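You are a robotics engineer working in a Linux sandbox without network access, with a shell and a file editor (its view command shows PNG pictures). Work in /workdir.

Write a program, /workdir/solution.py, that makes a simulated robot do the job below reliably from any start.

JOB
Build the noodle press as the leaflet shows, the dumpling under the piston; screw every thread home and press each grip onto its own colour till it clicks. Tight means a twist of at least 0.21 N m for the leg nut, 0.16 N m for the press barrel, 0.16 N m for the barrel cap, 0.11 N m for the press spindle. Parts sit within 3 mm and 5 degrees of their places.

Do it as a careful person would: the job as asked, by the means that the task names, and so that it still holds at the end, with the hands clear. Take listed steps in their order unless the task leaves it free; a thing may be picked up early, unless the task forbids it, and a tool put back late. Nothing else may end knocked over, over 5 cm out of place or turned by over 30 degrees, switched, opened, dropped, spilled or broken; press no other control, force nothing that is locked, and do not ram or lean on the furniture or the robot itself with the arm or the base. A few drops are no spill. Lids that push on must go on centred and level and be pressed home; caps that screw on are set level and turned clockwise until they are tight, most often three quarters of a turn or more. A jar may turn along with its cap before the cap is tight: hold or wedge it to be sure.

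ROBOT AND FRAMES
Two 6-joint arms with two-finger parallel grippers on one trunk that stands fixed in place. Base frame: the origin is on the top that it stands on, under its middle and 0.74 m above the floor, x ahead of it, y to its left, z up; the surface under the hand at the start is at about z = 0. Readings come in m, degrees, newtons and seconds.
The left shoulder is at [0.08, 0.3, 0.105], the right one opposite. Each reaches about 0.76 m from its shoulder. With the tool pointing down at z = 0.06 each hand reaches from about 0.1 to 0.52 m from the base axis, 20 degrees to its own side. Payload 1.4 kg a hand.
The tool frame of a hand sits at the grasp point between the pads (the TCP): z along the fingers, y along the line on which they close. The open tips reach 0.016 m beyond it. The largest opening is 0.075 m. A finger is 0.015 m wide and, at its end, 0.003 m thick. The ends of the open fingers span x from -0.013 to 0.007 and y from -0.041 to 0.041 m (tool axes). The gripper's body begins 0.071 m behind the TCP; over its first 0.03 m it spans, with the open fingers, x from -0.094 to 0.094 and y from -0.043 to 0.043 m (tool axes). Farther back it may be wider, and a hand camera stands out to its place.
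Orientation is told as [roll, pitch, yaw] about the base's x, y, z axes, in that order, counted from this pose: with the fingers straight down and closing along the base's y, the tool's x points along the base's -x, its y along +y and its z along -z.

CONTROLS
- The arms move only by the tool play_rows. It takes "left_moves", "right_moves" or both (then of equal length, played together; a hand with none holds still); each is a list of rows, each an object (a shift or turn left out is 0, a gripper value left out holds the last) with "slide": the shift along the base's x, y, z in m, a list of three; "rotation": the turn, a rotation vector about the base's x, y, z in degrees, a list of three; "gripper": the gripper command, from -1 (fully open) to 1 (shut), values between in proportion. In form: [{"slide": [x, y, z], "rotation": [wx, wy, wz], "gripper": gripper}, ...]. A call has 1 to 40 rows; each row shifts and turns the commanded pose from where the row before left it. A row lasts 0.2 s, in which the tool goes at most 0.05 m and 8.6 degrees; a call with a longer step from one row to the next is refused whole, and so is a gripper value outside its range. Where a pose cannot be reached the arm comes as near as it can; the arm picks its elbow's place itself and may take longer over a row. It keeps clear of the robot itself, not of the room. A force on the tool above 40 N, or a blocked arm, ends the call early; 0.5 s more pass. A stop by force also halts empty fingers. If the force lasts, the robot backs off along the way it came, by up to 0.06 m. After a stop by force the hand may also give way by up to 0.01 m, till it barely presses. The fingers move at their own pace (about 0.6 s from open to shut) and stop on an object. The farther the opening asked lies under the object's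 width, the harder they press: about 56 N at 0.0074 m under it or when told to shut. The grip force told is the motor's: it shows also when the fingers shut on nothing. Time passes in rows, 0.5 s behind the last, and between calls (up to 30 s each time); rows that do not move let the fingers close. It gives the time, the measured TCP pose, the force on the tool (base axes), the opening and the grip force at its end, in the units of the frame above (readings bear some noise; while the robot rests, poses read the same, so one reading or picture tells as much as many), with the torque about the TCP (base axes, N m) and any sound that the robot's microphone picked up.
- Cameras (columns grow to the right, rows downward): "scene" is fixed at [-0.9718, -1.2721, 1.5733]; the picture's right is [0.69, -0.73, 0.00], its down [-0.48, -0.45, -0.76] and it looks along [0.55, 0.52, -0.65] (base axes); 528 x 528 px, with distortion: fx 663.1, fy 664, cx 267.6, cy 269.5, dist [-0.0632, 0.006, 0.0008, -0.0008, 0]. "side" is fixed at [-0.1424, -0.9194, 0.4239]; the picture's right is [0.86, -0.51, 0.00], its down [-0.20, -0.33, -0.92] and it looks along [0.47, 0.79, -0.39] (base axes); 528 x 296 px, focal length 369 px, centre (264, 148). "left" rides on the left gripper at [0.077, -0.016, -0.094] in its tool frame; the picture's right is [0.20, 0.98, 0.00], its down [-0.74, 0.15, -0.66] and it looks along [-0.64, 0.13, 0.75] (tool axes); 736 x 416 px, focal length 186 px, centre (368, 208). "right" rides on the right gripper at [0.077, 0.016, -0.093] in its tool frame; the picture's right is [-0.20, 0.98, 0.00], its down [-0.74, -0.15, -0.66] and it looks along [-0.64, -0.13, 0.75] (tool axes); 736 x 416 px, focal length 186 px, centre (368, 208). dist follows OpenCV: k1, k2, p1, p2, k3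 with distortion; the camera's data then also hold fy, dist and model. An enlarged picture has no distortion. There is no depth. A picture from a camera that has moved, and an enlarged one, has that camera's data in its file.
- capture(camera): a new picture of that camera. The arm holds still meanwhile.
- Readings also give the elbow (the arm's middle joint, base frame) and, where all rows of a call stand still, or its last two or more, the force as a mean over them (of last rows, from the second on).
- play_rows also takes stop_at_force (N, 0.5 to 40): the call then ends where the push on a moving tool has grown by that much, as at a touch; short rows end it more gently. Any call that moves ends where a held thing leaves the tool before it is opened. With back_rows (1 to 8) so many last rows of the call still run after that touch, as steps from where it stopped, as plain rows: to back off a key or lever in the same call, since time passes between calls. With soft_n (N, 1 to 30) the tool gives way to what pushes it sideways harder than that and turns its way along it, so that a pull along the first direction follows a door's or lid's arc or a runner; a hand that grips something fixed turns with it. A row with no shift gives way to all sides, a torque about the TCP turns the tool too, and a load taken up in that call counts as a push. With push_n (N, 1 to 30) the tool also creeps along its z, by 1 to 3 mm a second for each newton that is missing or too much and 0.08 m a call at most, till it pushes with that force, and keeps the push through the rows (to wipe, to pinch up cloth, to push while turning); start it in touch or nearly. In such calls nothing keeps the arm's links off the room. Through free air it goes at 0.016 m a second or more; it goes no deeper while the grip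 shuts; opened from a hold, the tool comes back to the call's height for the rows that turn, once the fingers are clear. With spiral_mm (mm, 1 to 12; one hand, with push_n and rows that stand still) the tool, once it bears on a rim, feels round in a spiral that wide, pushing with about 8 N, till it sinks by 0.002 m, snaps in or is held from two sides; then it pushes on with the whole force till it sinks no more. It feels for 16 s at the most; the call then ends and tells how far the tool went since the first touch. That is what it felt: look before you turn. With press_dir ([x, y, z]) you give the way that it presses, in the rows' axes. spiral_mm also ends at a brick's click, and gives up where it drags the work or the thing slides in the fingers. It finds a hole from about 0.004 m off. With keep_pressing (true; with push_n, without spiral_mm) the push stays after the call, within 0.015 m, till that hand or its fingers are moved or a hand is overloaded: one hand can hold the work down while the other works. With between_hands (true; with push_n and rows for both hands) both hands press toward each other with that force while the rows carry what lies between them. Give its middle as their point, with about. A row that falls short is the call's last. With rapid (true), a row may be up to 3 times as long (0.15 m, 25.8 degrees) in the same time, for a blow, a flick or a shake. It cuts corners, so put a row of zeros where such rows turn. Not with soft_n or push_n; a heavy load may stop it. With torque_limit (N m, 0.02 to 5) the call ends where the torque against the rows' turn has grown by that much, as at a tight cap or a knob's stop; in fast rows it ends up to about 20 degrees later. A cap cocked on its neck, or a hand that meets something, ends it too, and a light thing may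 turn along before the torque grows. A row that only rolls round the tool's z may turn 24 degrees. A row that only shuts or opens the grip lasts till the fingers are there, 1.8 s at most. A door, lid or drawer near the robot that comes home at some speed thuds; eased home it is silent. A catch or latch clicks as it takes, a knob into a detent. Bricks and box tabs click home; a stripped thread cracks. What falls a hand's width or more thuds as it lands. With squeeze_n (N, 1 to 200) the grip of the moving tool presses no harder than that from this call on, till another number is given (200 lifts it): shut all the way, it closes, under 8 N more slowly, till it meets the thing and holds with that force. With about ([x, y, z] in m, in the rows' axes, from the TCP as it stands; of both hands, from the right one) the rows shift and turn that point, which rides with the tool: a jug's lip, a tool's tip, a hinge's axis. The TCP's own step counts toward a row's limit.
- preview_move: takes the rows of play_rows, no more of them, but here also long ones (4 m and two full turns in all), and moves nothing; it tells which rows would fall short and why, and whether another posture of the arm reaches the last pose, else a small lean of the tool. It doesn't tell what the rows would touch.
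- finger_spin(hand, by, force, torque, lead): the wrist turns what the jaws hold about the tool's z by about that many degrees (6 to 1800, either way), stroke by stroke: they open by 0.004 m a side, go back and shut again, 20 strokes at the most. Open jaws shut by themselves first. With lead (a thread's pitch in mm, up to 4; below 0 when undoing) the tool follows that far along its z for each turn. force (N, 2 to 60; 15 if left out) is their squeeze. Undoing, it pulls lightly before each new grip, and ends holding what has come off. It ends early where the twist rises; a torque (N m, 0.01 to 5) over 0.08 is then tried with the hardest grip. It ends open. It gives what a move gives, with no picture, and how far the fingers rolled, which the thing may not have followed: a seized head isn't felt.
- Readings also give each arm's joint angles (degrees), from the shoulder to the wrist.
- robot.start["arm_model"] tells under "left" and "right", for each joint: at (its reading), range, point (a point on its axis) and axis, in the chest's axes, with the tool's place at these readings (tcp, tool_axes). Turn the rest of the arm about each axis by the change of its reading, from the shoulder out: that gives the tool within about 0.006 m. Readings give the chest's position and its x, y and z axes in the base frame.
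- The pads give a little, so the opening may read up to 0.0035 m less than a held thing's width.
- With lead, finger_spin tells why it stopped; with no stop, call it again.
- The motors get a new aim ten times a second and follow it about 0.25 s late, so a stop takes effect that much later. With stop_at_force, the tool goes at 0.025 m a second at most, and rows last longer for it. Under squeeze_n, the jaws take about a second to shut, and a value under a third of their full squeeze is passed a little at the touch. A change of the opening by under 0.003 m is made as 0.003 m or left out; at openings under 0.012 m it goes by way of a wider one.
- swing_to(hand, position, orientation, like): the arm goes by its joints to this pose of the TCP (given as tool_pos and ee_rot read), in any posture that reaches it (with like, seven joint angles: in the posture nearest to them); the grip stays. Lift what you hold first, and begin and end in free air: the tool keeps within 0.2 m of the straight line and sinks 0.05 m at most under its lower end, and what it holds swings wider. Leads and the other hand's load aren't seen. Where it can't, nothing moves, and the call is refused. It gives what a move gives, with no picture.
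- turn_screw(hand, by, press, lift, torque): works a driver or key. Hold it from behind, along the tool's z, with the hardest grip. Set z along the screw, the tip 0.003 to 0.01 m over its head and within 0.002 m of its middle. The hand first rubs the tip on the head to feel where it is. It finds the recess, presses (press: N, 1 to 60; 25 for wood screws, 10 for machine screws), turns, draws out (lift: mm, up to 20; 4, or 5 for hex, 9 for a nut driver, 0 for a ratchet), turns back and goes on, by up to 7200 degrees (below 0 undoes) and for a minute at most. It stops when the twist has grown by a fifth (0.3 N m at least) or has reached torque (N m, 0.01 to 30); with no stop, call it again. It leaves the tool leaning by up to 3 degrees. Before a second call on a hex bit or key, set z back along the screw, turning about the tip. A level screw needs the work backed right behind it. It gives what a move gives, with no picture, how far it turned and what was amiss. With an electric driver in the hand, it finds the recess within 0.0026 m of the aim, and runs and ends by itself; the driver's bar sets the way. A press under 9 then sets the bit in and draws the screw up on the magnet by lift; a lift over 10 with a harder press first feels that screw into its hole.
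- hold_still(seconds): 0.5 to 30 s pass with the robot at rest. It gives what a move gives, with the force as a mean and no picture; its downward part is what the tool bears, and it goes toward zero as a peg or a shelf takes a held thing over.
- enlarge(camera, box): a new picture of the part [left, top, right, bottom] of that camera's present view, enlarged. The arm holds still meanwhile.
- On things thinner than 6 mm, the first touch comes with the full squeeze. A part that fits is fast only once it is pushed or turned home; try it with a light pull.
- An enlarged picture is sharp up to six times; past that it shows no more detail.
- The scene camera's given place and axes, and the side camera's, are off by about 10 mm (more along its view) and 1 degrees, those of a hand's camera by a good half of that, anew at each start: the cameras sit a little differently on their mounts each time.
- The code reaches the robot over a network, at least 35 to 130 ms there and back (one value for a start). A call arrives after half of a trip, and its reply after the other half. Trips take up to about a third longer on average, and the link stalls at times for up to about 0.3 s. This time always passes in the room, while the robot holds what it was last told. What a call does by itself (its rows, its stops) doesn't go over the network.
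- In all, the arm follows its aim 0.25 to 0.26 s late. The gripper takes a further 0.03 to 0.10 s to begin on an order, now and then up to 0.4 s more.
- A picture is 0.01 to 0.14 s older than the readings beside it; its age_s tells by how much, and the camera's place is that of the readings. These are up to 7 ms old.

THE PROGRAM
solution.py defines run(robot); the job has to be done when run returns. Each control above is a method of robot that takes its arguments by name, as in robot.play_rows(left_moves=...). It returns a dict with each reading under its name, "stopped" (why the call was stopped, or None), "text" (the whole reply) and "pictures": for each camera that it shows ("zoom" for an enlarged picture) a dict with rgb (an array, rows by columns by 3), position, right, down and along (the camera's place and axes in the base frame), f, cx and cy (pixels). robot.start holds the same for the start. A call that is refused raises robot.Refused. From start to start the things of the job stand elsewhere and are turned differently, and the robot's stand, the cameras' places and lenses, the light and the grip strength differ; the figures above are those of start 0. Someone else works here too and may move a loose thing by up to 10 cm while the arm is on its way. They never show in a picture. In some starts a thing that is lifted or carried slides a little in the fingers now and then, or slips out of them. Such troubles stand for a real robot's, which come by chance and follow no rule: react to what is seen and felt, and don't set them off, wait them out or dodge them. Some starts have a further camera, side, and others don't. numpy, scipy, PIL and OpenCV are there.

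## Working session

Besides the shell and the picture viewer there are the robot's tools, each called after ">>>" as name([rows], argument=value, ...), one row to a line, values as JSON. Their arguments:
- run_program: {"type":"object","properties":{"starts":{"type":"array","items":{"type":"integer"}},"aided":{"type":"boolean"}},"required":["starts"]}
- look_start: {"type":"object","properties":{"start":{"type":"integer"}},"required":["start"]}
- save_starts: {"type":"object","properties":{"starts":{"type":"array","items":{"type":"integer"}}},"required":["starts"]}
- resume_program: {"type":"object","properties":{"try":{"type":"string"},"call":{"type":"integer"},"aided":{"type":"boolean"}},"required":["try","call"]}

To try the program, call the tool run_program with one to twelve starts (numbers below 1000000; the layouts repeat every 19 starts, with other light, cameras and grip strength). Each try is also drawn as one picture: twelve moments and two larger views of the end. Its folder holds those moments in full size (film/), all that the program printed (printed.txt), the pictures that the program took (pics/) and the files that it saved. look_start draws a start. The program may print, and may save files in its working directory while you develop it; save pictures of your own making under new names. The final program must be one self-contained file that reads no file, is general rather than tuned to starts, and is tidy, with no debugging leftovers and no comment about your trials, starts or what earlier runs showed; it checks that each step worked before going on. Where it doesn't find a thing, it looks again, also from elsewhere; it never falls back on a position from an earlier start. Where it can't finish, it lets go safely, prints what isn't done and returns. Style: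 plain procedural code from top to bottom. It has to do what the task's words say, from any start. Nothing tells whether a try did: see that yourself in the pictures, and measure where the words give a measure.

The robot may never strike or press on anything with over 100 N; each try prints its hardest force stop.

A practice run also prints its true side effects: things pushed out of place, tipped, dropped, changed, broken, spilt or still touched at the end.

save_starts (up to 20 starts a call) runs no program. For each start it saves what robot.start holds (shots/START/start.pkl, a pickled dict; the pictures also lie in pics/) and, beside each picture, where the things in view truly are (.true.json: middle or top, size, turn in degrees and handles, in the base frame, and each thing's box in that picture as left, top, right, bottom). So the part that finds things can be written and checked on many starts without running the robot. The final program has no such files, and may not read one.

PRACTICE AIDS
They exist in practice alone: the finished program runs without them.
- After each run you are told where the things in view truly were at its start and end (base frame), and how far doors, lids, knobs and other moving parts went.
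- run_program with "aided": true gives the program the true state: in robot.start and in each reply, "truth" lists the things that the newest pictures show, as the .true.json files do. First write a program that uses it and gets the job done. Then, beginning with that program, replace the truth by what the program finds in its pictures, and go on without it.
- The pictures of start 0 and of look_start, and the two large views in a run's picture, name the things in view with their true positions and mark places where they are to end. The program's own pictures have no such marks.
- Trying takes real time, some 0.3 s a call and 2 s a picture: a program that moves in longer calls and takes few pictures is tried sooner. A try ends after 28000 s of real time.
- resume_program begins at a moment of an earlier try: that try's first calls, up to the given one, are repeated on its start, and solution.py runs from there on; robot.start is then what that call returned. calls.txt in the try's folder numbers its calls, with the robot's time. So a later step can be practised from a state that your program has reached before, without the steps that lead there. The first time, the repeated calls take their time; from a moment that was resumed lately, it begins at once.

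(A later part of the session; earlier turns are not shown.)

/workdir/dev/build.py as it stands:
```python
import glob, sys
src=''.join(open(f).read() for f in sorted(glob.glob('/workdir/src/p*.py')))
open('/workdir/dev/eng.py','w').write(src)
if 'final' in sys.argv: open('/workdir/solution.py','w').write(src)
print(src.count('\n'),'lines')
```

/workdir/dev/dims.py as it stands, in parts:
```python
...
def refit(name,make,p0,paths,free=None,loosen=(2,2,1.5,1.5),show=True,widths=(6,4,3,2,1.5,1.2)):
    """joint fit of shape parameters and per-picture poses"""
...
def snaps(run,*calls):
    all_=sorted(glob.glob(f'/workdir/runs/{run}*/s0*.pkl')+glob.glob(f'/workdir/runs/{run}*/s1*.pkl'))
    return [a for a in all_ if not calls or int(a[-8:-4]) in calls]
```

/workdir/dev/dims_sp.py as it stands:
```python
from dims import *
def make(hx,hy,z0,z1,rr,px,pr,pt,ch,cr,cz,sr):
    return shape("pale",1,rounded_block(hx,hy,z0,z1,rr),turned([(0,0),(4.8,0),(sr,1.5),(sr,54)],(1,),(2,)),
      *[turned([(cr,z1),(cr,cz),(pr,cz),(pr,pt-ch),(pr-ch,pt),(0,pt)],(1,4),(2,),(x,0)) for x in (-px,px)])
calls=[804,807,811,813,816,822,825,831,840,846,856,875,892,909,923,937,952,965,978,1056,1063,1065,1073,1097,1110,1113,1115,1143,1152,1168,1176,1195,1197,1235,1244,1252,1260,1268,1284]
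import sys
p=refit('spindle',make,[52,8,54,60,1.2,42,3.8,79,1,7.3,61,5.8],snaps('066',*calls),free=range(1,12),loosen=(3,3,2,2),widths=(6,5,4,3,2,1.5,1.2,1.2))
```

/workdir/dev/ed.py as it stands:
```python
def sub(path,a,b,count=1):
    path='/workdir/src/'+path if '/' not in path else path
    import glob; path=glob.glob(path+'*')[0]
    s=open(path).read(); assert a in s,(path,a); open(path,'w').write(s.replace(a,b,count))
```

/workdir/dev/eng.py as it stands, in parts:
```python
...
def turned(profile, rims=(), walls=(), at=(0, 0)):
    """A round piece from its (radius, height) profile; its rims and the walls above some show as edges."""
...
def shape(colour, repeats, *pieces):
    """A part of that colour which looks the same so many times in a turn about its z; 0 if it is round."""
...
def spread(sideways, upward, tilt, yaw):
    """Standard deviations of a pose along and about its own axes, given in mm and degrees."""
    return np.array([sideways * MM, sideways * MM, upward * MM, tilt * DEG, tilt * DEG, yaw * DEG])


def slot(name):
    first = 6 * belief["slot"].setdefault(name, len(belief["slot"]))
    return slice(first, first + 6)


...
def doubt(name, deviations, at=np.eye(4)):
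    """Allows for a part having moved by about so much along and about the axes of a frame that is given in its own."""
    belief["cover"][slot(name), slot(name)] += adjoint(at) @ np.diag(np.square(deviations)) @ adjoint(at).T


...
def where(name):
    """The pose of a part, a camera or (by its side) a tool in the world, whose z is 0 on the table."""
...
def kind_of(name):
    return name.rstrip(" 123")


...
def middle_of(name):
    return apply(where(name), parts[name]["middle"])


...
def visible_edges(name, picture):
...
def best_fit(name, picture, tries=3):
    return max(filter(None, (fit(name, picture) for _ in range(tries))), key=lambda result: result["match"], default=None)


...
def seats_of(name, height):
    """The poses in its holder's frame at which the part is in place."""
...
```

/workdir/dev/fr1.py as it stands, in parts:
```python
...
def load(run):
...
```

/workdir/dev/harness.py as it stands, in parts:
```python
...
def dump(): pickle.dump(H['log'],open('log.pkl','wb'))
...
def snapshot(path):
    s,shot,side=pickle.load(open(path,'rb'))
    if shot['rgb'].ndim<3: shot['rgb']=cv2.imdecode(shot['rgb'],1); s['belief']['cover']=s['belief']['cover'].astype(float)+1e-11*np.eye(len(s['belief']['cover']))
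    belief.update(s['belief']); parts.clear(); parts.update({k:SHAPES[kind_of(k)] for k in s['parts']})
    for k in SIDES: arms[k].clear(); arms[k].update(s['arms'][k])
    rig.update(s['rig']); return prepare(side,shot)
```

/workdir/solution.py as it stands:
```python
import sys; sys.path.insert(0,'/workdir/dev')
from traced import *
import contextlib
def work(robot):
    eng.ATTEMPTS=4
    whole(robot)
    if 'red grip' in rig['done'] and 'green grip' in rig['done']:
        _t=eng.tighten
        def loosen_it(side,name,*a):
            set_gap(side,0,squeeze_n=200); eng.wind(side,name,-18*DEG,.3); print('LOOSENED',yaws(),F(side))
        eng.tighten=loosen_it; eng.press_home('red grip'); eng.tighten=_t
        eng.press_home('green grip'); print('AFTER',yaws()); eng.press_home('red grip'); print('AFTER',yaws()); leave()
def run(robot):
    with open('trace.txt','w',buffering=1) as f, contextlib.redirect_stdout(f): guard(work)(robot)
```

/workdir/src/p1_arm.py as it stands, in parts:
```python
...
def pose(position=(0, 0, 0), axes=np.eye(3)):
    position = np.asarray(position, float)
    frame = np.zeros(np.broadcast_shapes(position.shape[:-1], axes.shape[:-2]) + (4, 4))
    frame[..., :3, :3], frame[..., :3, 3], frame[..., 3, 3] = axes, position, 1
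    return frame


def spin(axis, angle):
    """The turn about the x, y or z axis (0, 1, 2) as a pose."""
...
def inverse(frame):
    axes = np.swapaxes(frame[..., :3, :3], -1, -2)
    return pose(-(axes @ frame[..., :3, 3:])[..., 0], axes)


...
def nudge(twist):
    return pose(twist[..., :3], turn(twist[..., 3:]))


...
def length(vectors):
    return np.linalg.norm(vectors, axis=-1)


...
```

View /workdir/pics/a.png

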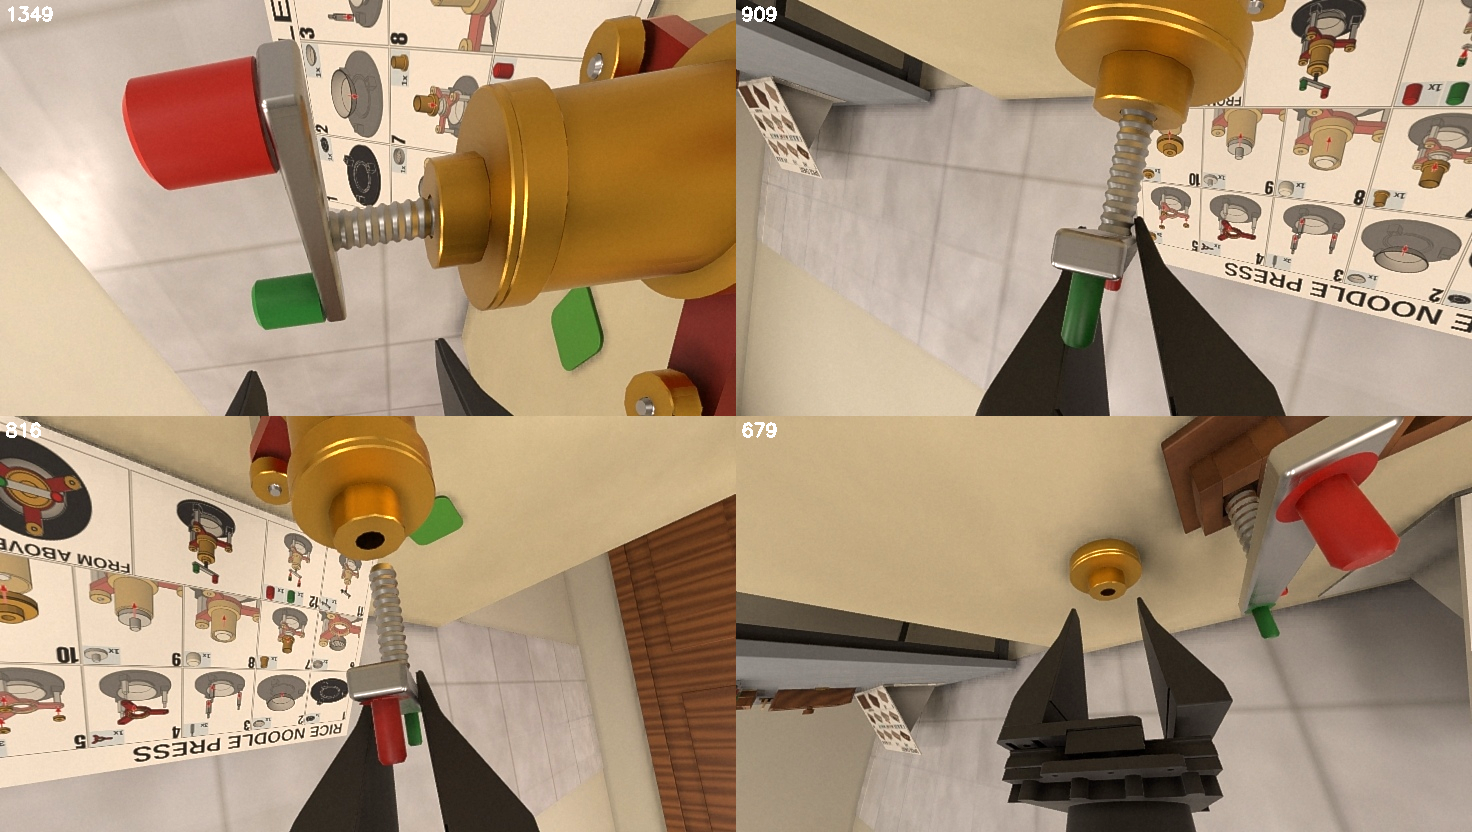

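```bash
cd /workdir/dev && cat > pairs.py <<'E'
from dims import *
import collections, sys
np.set_printoptions(precision=1)
res=collections.defaultdict(list)
SEAT={n:(h,z) for n,h,z in STEPS}
def free_fit(name,pic):
    value,cover=belief['value'][name],belief['cover'].copy()
    cam=where(pic['side']+' camera'); T=where(name); s=T[:3,:3].T@(middle_of(name)-cam[:3,3]); s/=length(s)
    doubt(name,spread(.8,.8,.5,.5),pose(parts[name]['middle']))
    v=np.r_[s,0,0,0]*3*MM; belief['cover'][slot(name),slot(name)]+=np.outer(v,v)
    r=best_fit(name,pic,2); belief['cover']=cover
    if not r or r['match']<.5 or r['extent']<350: return None
    rows,root,found,cov=r['update']; C=root@cov@root.T
    return T@nudge(r['change']),r['match'],np.sqrt(s@C[:3,:3]@s)
only=sys.argv[2:] 
for run in sys.argv[1].split(','):
  for path in snaps(run):
    s,shot,side=pickle.load(open(path,'rb'))
    todo=[n for n in s['rig']['done'] if not only or kind_of(n) in only]
    if not todo: continue
    pic=snapshot(path); cam=where(side+' camera')[:3,3]; fits={}
    for n in todo:
        h,z=SEAT[n]
        if n not in parts or h not in parts or length(middle_of(n)-cam)>.2 or n in('dumpling','piston','dish'): continue
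        for k in (n,h):
            if k not in fits: fits[k]=free_fit(k,pic)
        if not fits[n] or not fits[h]: continue
        rel=inverse(fits[h][0])@fits[n][0]
        seats=seats_of(n,z) if 'leg' not in n else spin(2,LEG_ANGLES)@pose([.08,0,z*MM])
        d=min((rel[:3,3]-q[:3,3] for q in seats),key=length); d=fits[h][0][:3,:3]@d
        sight=fits[n][0][:3,3]-cam; sight/=length(sight); hz=sight*[1,1,0]/length(sight[:2])
        res[kind_of(n)].append((d@hz/MM,d[2]/MM,d@np.cross(UP,hz)/MM,fits[n][1],fits[h][1],fits[n][2]/MM,fits[h][2]/MM,sight[2]))
for k,v in res.items():
    v=np.array(v); print(k,len(v),'away,up,across: median',np.median(v[:,:3],0),'mad',1.48*np.median(abs(v[:,:3]-np.median(v[:,:3],0)),0),'match %.2f %.2f'%tuple(np.median(v[:,3:5],0)),'sd',np.median(v[:,5:7],0),'sightz %.2f'%np.median(v[:,7]))
E
time python pairs.py 066,065
```

```text
leg 3 away,up,across: median [-0.6  0.2  0.3] mad [0.1 0.1 0.1] match 0.95 0.84 sd [1.4 0.2] sightz -0.89
plate 11 away,up,across: median [-0.2 -0.5 -0.4] mad [0.1 0.1 0.2] match 0.92 0.91 sd [0.4 0.4] sightz -0.83
barrel 7 away,up,across: median [ 0.  -0.1 -0. ] mad [0.2 0.6 0.1] match 0.86 0.94 sd [0.4 0.6] sightz -0.86
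cap 21 away,up,across: median [ 1.  -1.2 -0.1] mad [0.1 0.5 0.3] match 0.79 0.92 sd [0.6 0.7] sightz -0.80
spindle 6 away,up,across: median [-3.6  1.8  0.2] mad [1.2 0.4 0.4] match 0.83 0.65 sd [0.8 0.7] sightz -0.44
red grip 4 away,up,across: median [ 0.2 -0.2  0. ] mad [0.5 0.1 0.1] match 0.95 0.78 sd [0.3 0.6] sightz 0.08
real	1m24.695s
user	1m23.522s
sys	0m0.928s
```

```bash
cd /workdir/dev && cat > dims_cap.py <<'E'
exec(open('dims_lib.py').read())
import glob
def cap(R,g,t,c,b,H,hole,z0,cb):
    return shape("brass",0,turned([(28,0),(R,z0),(R,g),(R,t-c),(R-c,t),(b,t),(b,H-cb),(b-cb,H),(hole,H),(hole,10),(28,10),(28,0)],(1,2,3,5,6,8),(1,5)))
def sel(run,lo=0,hi=9999,far=.17):
    out=[]
    for f in snaps(run):
        if not lo<=int(f[-8:-4])<=hi: continue
        pic=snapshot(f)
        if 'cap' in parts and length(middle_of('cap')-where(pic['side']+' camera')[:3,3])<far and pic['f']>250:
            s,_=visible_edges('cap',pic)
            if len(s)>120: out.append(f)
    return out
P=sel('066',670,1352)+sel('065',600)[::2]
print(len(P),[int(p[-8:-4]) for p in P])
pickle.dump(P,open('/tmp/capP.pkl','wb'))
p=refit('cap',cap,[31,10,13.5,1,15.4,27,6.2,.3,.5],P[::2],free=[1,2,3,4,5,6,7],loosen=(3,3,1.5,2),widths=(5,4,3,2,2,1.5,1.2,1.2))
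E
time python dims_cap.py
```

```text
60 [680, 682, 687, 689, 693, 699, 701, 707, 709, 715, 717, 723, 725, 726, 734, 741, 744, 749, 763, 768, 773, 777, 816, 822, 825, 826, 840, 856, 875, 892, 909, 923, 937, 952, 965, 978, 1312, 1314, 1349, 1351, 804, 810, 817, 825, 833, 841, 849, 857, 866, 877, 889, 940, 944, 966, 1003, 1041, 1056, 1068, 1085, 1107]
cap [31.   10.54 13.67  1.01 15.69 27.12  6.29  0.31  0.5 ] good [0.85 0.92 0.9  0.9  0.9  0.94 0.66 0.82 0.86 0.87 0.8  0.86 0.91 0.87 0.82 0.88 0.82 0.79 0.83 0.83 0.87 0.82 0.89 0.89 0.84 0.78 0.8  0.87 0.82 0.86]
real	1m24.621s
user	1m17.539s
sys	0m2.261s
```

View /workdir/pics/a.png

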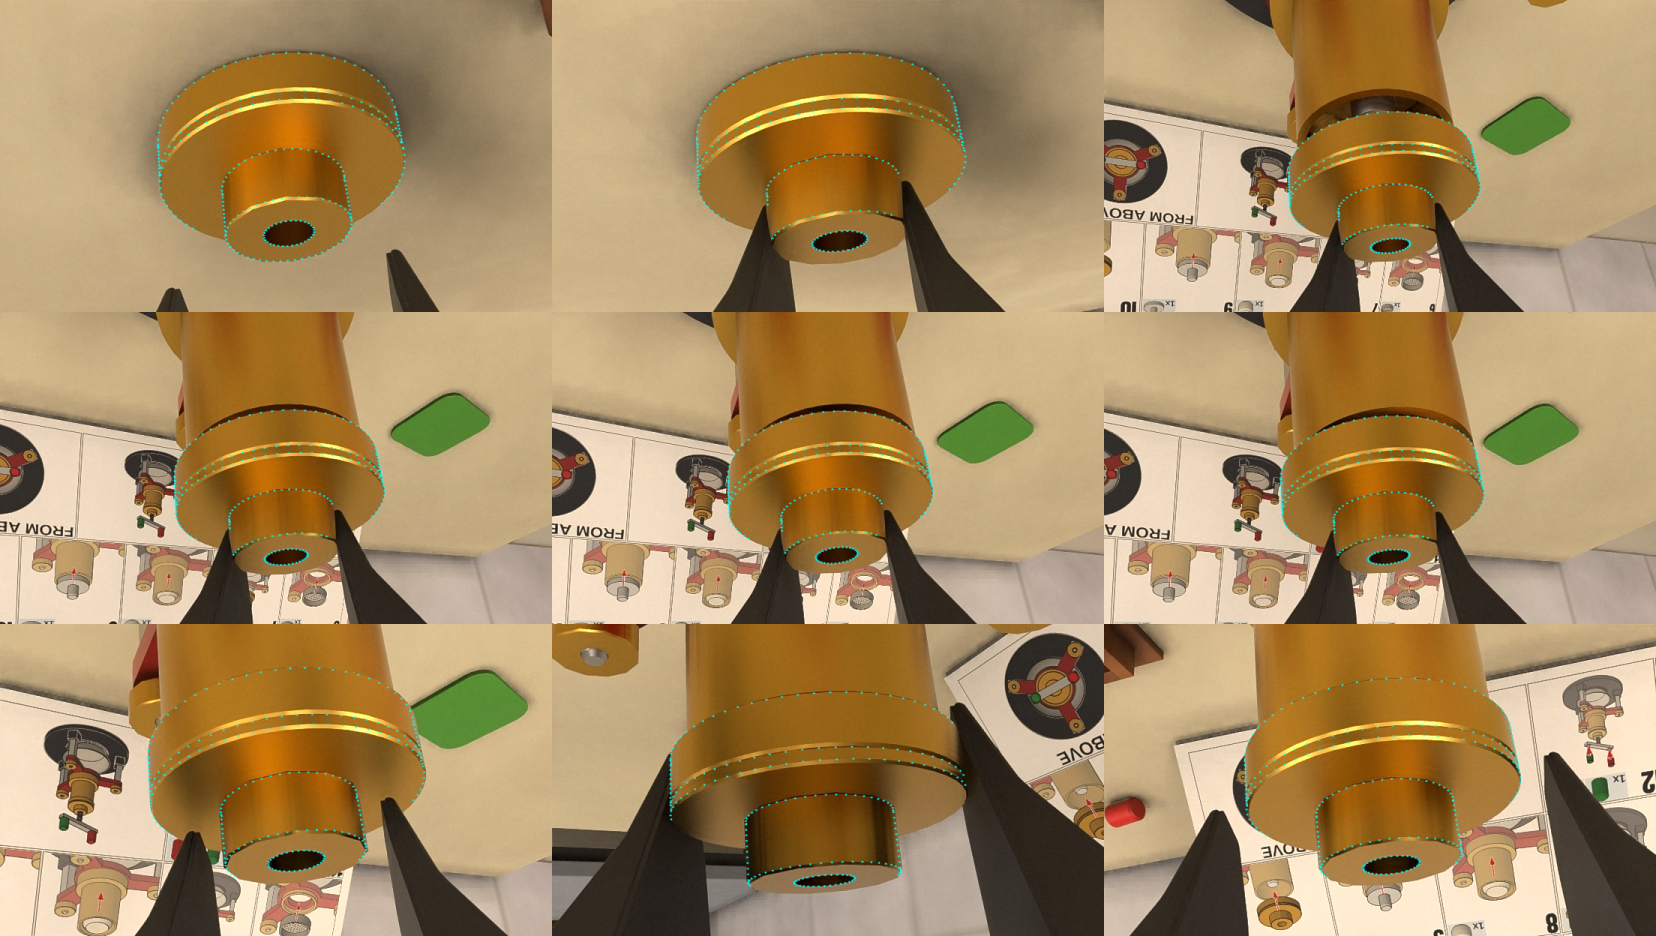

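```bash
cd /workdir && PYTHONPATH=dev python - <<'E'
from ed import sub
sub('p2','''        [(28, 0), (31, 0), (31, 13), (15.6, 13), (15.6, 27), (6.2, 27), (6.2, 10), (28, 10), (28, 0)], (1, 2, 4, 5), (1, 3))),''',
'''        [(28, 0), (31, 0.3), (31, 10.5), (31, 12.7), (30, 13.7), (15.7, 13.7), (15.7, 26.6), (15.2, 27.1), (6.3, 27.1),
         (6.3, 10), (28, 10), (28, 0)], (1, 2, 3, 5, 6, 8), (1, 5))),''')
E
python dev/build.py; cd dev; time python pairs.py 066,065 cap spindle
```

```text
2483 lines
cap 21 away,up,across: median [ 0.8 -0.9 -0.1] mad [0.2 0.3 0.4] match 0.76 0.92 sd [0.6 0.7] sightz -0.80
spindle 9 away,up,across: median [-2.3  1.1  0.2] mad [0.6 0.3 0.1] match 0.82 0.73 sd [0.7 0.6] sightz -0.43
real	0m38.797s
user	0m35.971s
sys	0m0.640s
```

```bash
cd /workdir && PYTHONPATH=dev python - <<'E'
from ed import sub
sub('p2','''        [(28, 0), (31, 0.3), (31, 10.5), (31, 12.7), (30, 13.7), (15.7, 13.7), (15.7, 26.6), (15.2, 27.1), (6.3, 27.1),
         (6.3, 10), (28, 10), (28, 0)], (1, 2, 3, 5, 6, 8), (1, 5))),''',
'''        [(28, 0), (30.7, 0.3), (30.7, 10.4), (30.7, 12.6), (29.8, 13.5), (15.5, 13.5), (15.5, 26.3), (15, 26.8), (6.2, 26.8),
         (6.2, 10), (28, 10), (28, 0)], (1, 2, 3, 5, 6, 8), (1, 5))),''')
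E
python dev/build.py; cd dev; python pairs.py 066,065 cap spindle; sed -i 's/r\[.extent.\]<350/r["extent"]<200/; s/>.2 or n in/>.17 or n in/' pairs.py; python pairs.py 066,065 nut leg die; grep -A28 "take cap" ../runs/066_start3/trace.txt | cut -c1-190 | head -50
```

```text
2483 lines
cap 21 away,up,across: median [-0.2  0.4 -0.1] mad [0.3 0.2 0.3] match 0.75 0.92 sd [0.6 0.7] sightz -0.80
spindle 9 away,up,across: median [-1.2  0.3  0.1] mad [0.9 0.3 0.1] match 0.82 0.76 sd [0.7 0.6] sightz -0.43
leg 7 away,up,across: median [-1.2  0.3  0.2] mad [0.7 0.5 0.4] match 0.86 0.78 sd [1.3 0.5] sightz -0.89
nut 1 away,up,across: median [ 2.7 -0.4 -0. ] mad [0. 0. 0.] match 0.86 0.98 sd [1.6 1.3] sightz -0.03
[675 t998] take cap right cost 2.82 placing 1.20 tilt 30 [ 0.479 -0.657  0.   ]
   [693 t1020] fit [-0.2  0.6 21.5  0.2  0.4] [-0.1  0.7 21.7  0.2  0.4] F[3 2 0] T0.02 g29.2 [([0.342, -0.236], -122.0, 0, 0.184)]
   [699 t1025] fit [ 0.5  0.5  9.  -0.4 -0.4] [-2.4  2.  10.9 -0.9 -1.2] F[-1 -2  9] T0.07 g29.2 [([0.342, -0.236], -123.0, 1, 0.171)]
   [701 t1027] fit [-1.8  1.8 16.9 -0.8 -1.2] [-2.2  1.6 17.3 -0.6 -0.9] F[-2 -1 -4] T0.03 g29.2 [([0.343, -0.236], -123.0, 1, 0.177)]
   [707 t1034] fit [-1.8  0.5  8.  -0.3 -0.3] [-1.2  1.2  8.1 -0.3 -0.2] F[0 2 3] T-0.06 g29.2 [([0.344, -0.236], -123.0, 0, 0.168)]
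   [709 t1036] fit [-0.5  0.  16.  -0.3 -0.2] [-0.8 -0.  16.2 -0.3 -0.3] F[-1  0 -5] T-0.01 g29.2 [([0.346, -0.236], -123.0, 1, 0.175)]
   [715 t1042] fit [ 2.3 -0.9 10.7 -0.3 -0.9] [ 0.8 -1.5 12.1 -0.7 -1.1] F[-4 -3 16] T0.00 g29.2 [([0.348, -0.236], -122.0, 0, 0.172)]
   [717 t1044] fit [ 1.6 -1.8 14.4 -0.6 -1. ] [ 1.  -1.6 14.   0.1  0.1] F[-3  0 -4] T0.01 g29.2 [([0.349, -0.235], -122.0, 1, 0.172)]
   [723 t1051] fit [-2.8  0.5  9.4 -0.3 -0.3] [-1.6  1.2  8.9 -0.2 -0.4] F[-2  1  7] T0.03 g29.2 [([0.345, -0.236], -119.0, 0, 0.168)]
   [723 t1051] entered [-1.6  1.2  8.9 -0.2 -0.4] F[-2  1  7] T0.03 g29.2
   [726 t1054] height 7.6
   [729 t1062] wind 135/135 tilt 31 z167.0 F[-3 -5 -2] T0.07 g60.4 [([0.344, -0.235], 115.0, 0, 0.167)]
   [733 t1071] wind 134/135 tilt 31 z166.3 F[-4 -4  0] T0.03 g61.6 [([0.344, -0.235], -13.0, 0, 0.167)]
cap: it does not sit in its thread
[737 t1075] take cap right cost 1.75 placing 1.30 tilt 30 [ 0.343 -0.24   0.167]
   [750] TROUBLE in order
cap: it slipped out of the hand
[752 t1091] find cap
   [754 t1093] looked from elsewhere cap 0.74 [([0.344, -0.235], -26.0, 0, 0.167)]
[754 t1093] found cap [ 0.342 -0.239  0.167] lean 0 [([0.344, -0.235], -26.0, 0, 0.167)]
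   [755 t1093] height 6.0
   [760 t1104] wind 134/135 tilt 38 z165.5 F[ 0 -1  0] T0.07 g60.8 [([0.344, -0.235], -158.0, 0, 0.166)]
   [762 t1111] wind 134/135 tilt 29 z164.8 F[-2 -4  0] T0.06 g61.6 [([0.344, -0.235], 119.0, 0, 0.165)]
   [763 t1111] height 4.1
   [765 t1119] wind 134/135 tilt 30 z165.0 F[-2 -2  0] T0.09 g61.2 [([0.344, -0.235], 5.0, 0, 0.165)]
   [767 t1126] wind 134/135 tilt 30 z164.2 F[-2 -2  0] T0.09 g61.2 [([0.344, -0.235], -107.0, 0, 0.164)]
   [768 t1126] height 2.9
   [770 t1134] wind 134/135 tilt 30 z163.8 F[-1 -1  0] T0.07 g60.4 [([0.344, -0.235], 135.0, 0, 0.163)]
   [772 t1141] wind 135/135 tilt 22 z163.1 F[ 0 -1  0] T0.09 g61.6 [([0.344, -0.235], 8.0, 0, 0.163)]
   [773 t1141] height 1.4
   [775] stopped in row 11 (right hand): the torque grew by the amount asked; the commanded pose is now the measured one
   [775 t1149] wind 129/140 tilt 30 z162.1 F[0 2 2] T-0.22 g60.8 [([0.344, -0.235], -105.0, 0, 0.162)]
   [777 t1150] height 1.0
   [778 t1153] tighten cap [1.0, -105.0, 31.0, -89.0]
   [780 t1156] wind 2/3 tilt 22 z162.5 F[ 3 -1  4] T0.29 g60.8 [([0.344, -0.235], -107.0, 0, 0.162)]
   [781 t1157] wind 3/3 tilt 23 z162.5 F[ 3 -1  4] T0.30 g60.8 [([0.344, -0.235], -110.0, 0, 0.162)]
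   [782 t1158] wind 3/3 tilt 23 z162.5 F[ 4 -2  4] T0.32 g60.8 [([0.344, -0.235], -113.0, 0, 0.162)]
   [783 t1160] wind 3/3 tilt 23 z162.5 F[ 4 -2  4] T0.31 g60.8 [([0.344, -0.235], -116.0, 0, 0.162)]
   [784 t1161] wind 2/3 tilt 23 z162.5 F[ 0 -2  3] T0.58 g60.8 [([0.344, -0.235], -119.0, 0, 0.162)]
   [784 t1161] tightened True twist 0.58 F[ 0 -2  3] T0.58 g60.8 [1.0, -119.0, 31.0, -89.0]
[786 t1163] DONE cap [([0.344, -0.235], -118.0, 0, 0.162)]
== [786] cap  sim 1163 real 1590 (waiting 1524)
[799 t1169] take spindle right cost 2.68 placing 1.87 tilt 45 [ 0.449 -0.569  0.005]
```

```bash
cd /workdir && wc -l src/p*.py
```

```text
   154 src/p1_arm.py
   236 src/p2_shapes.py
   178 src/p3_belief.py
   262 src/p4_sight.py
   269 src/p5_motion.py
   464 src/p6_finding.py
   387 src/p7_handling.py
   121 src/p8_fitting.py
   148 src/p9_screwing.py
   264 src/pa_job.py
  2483 total
```

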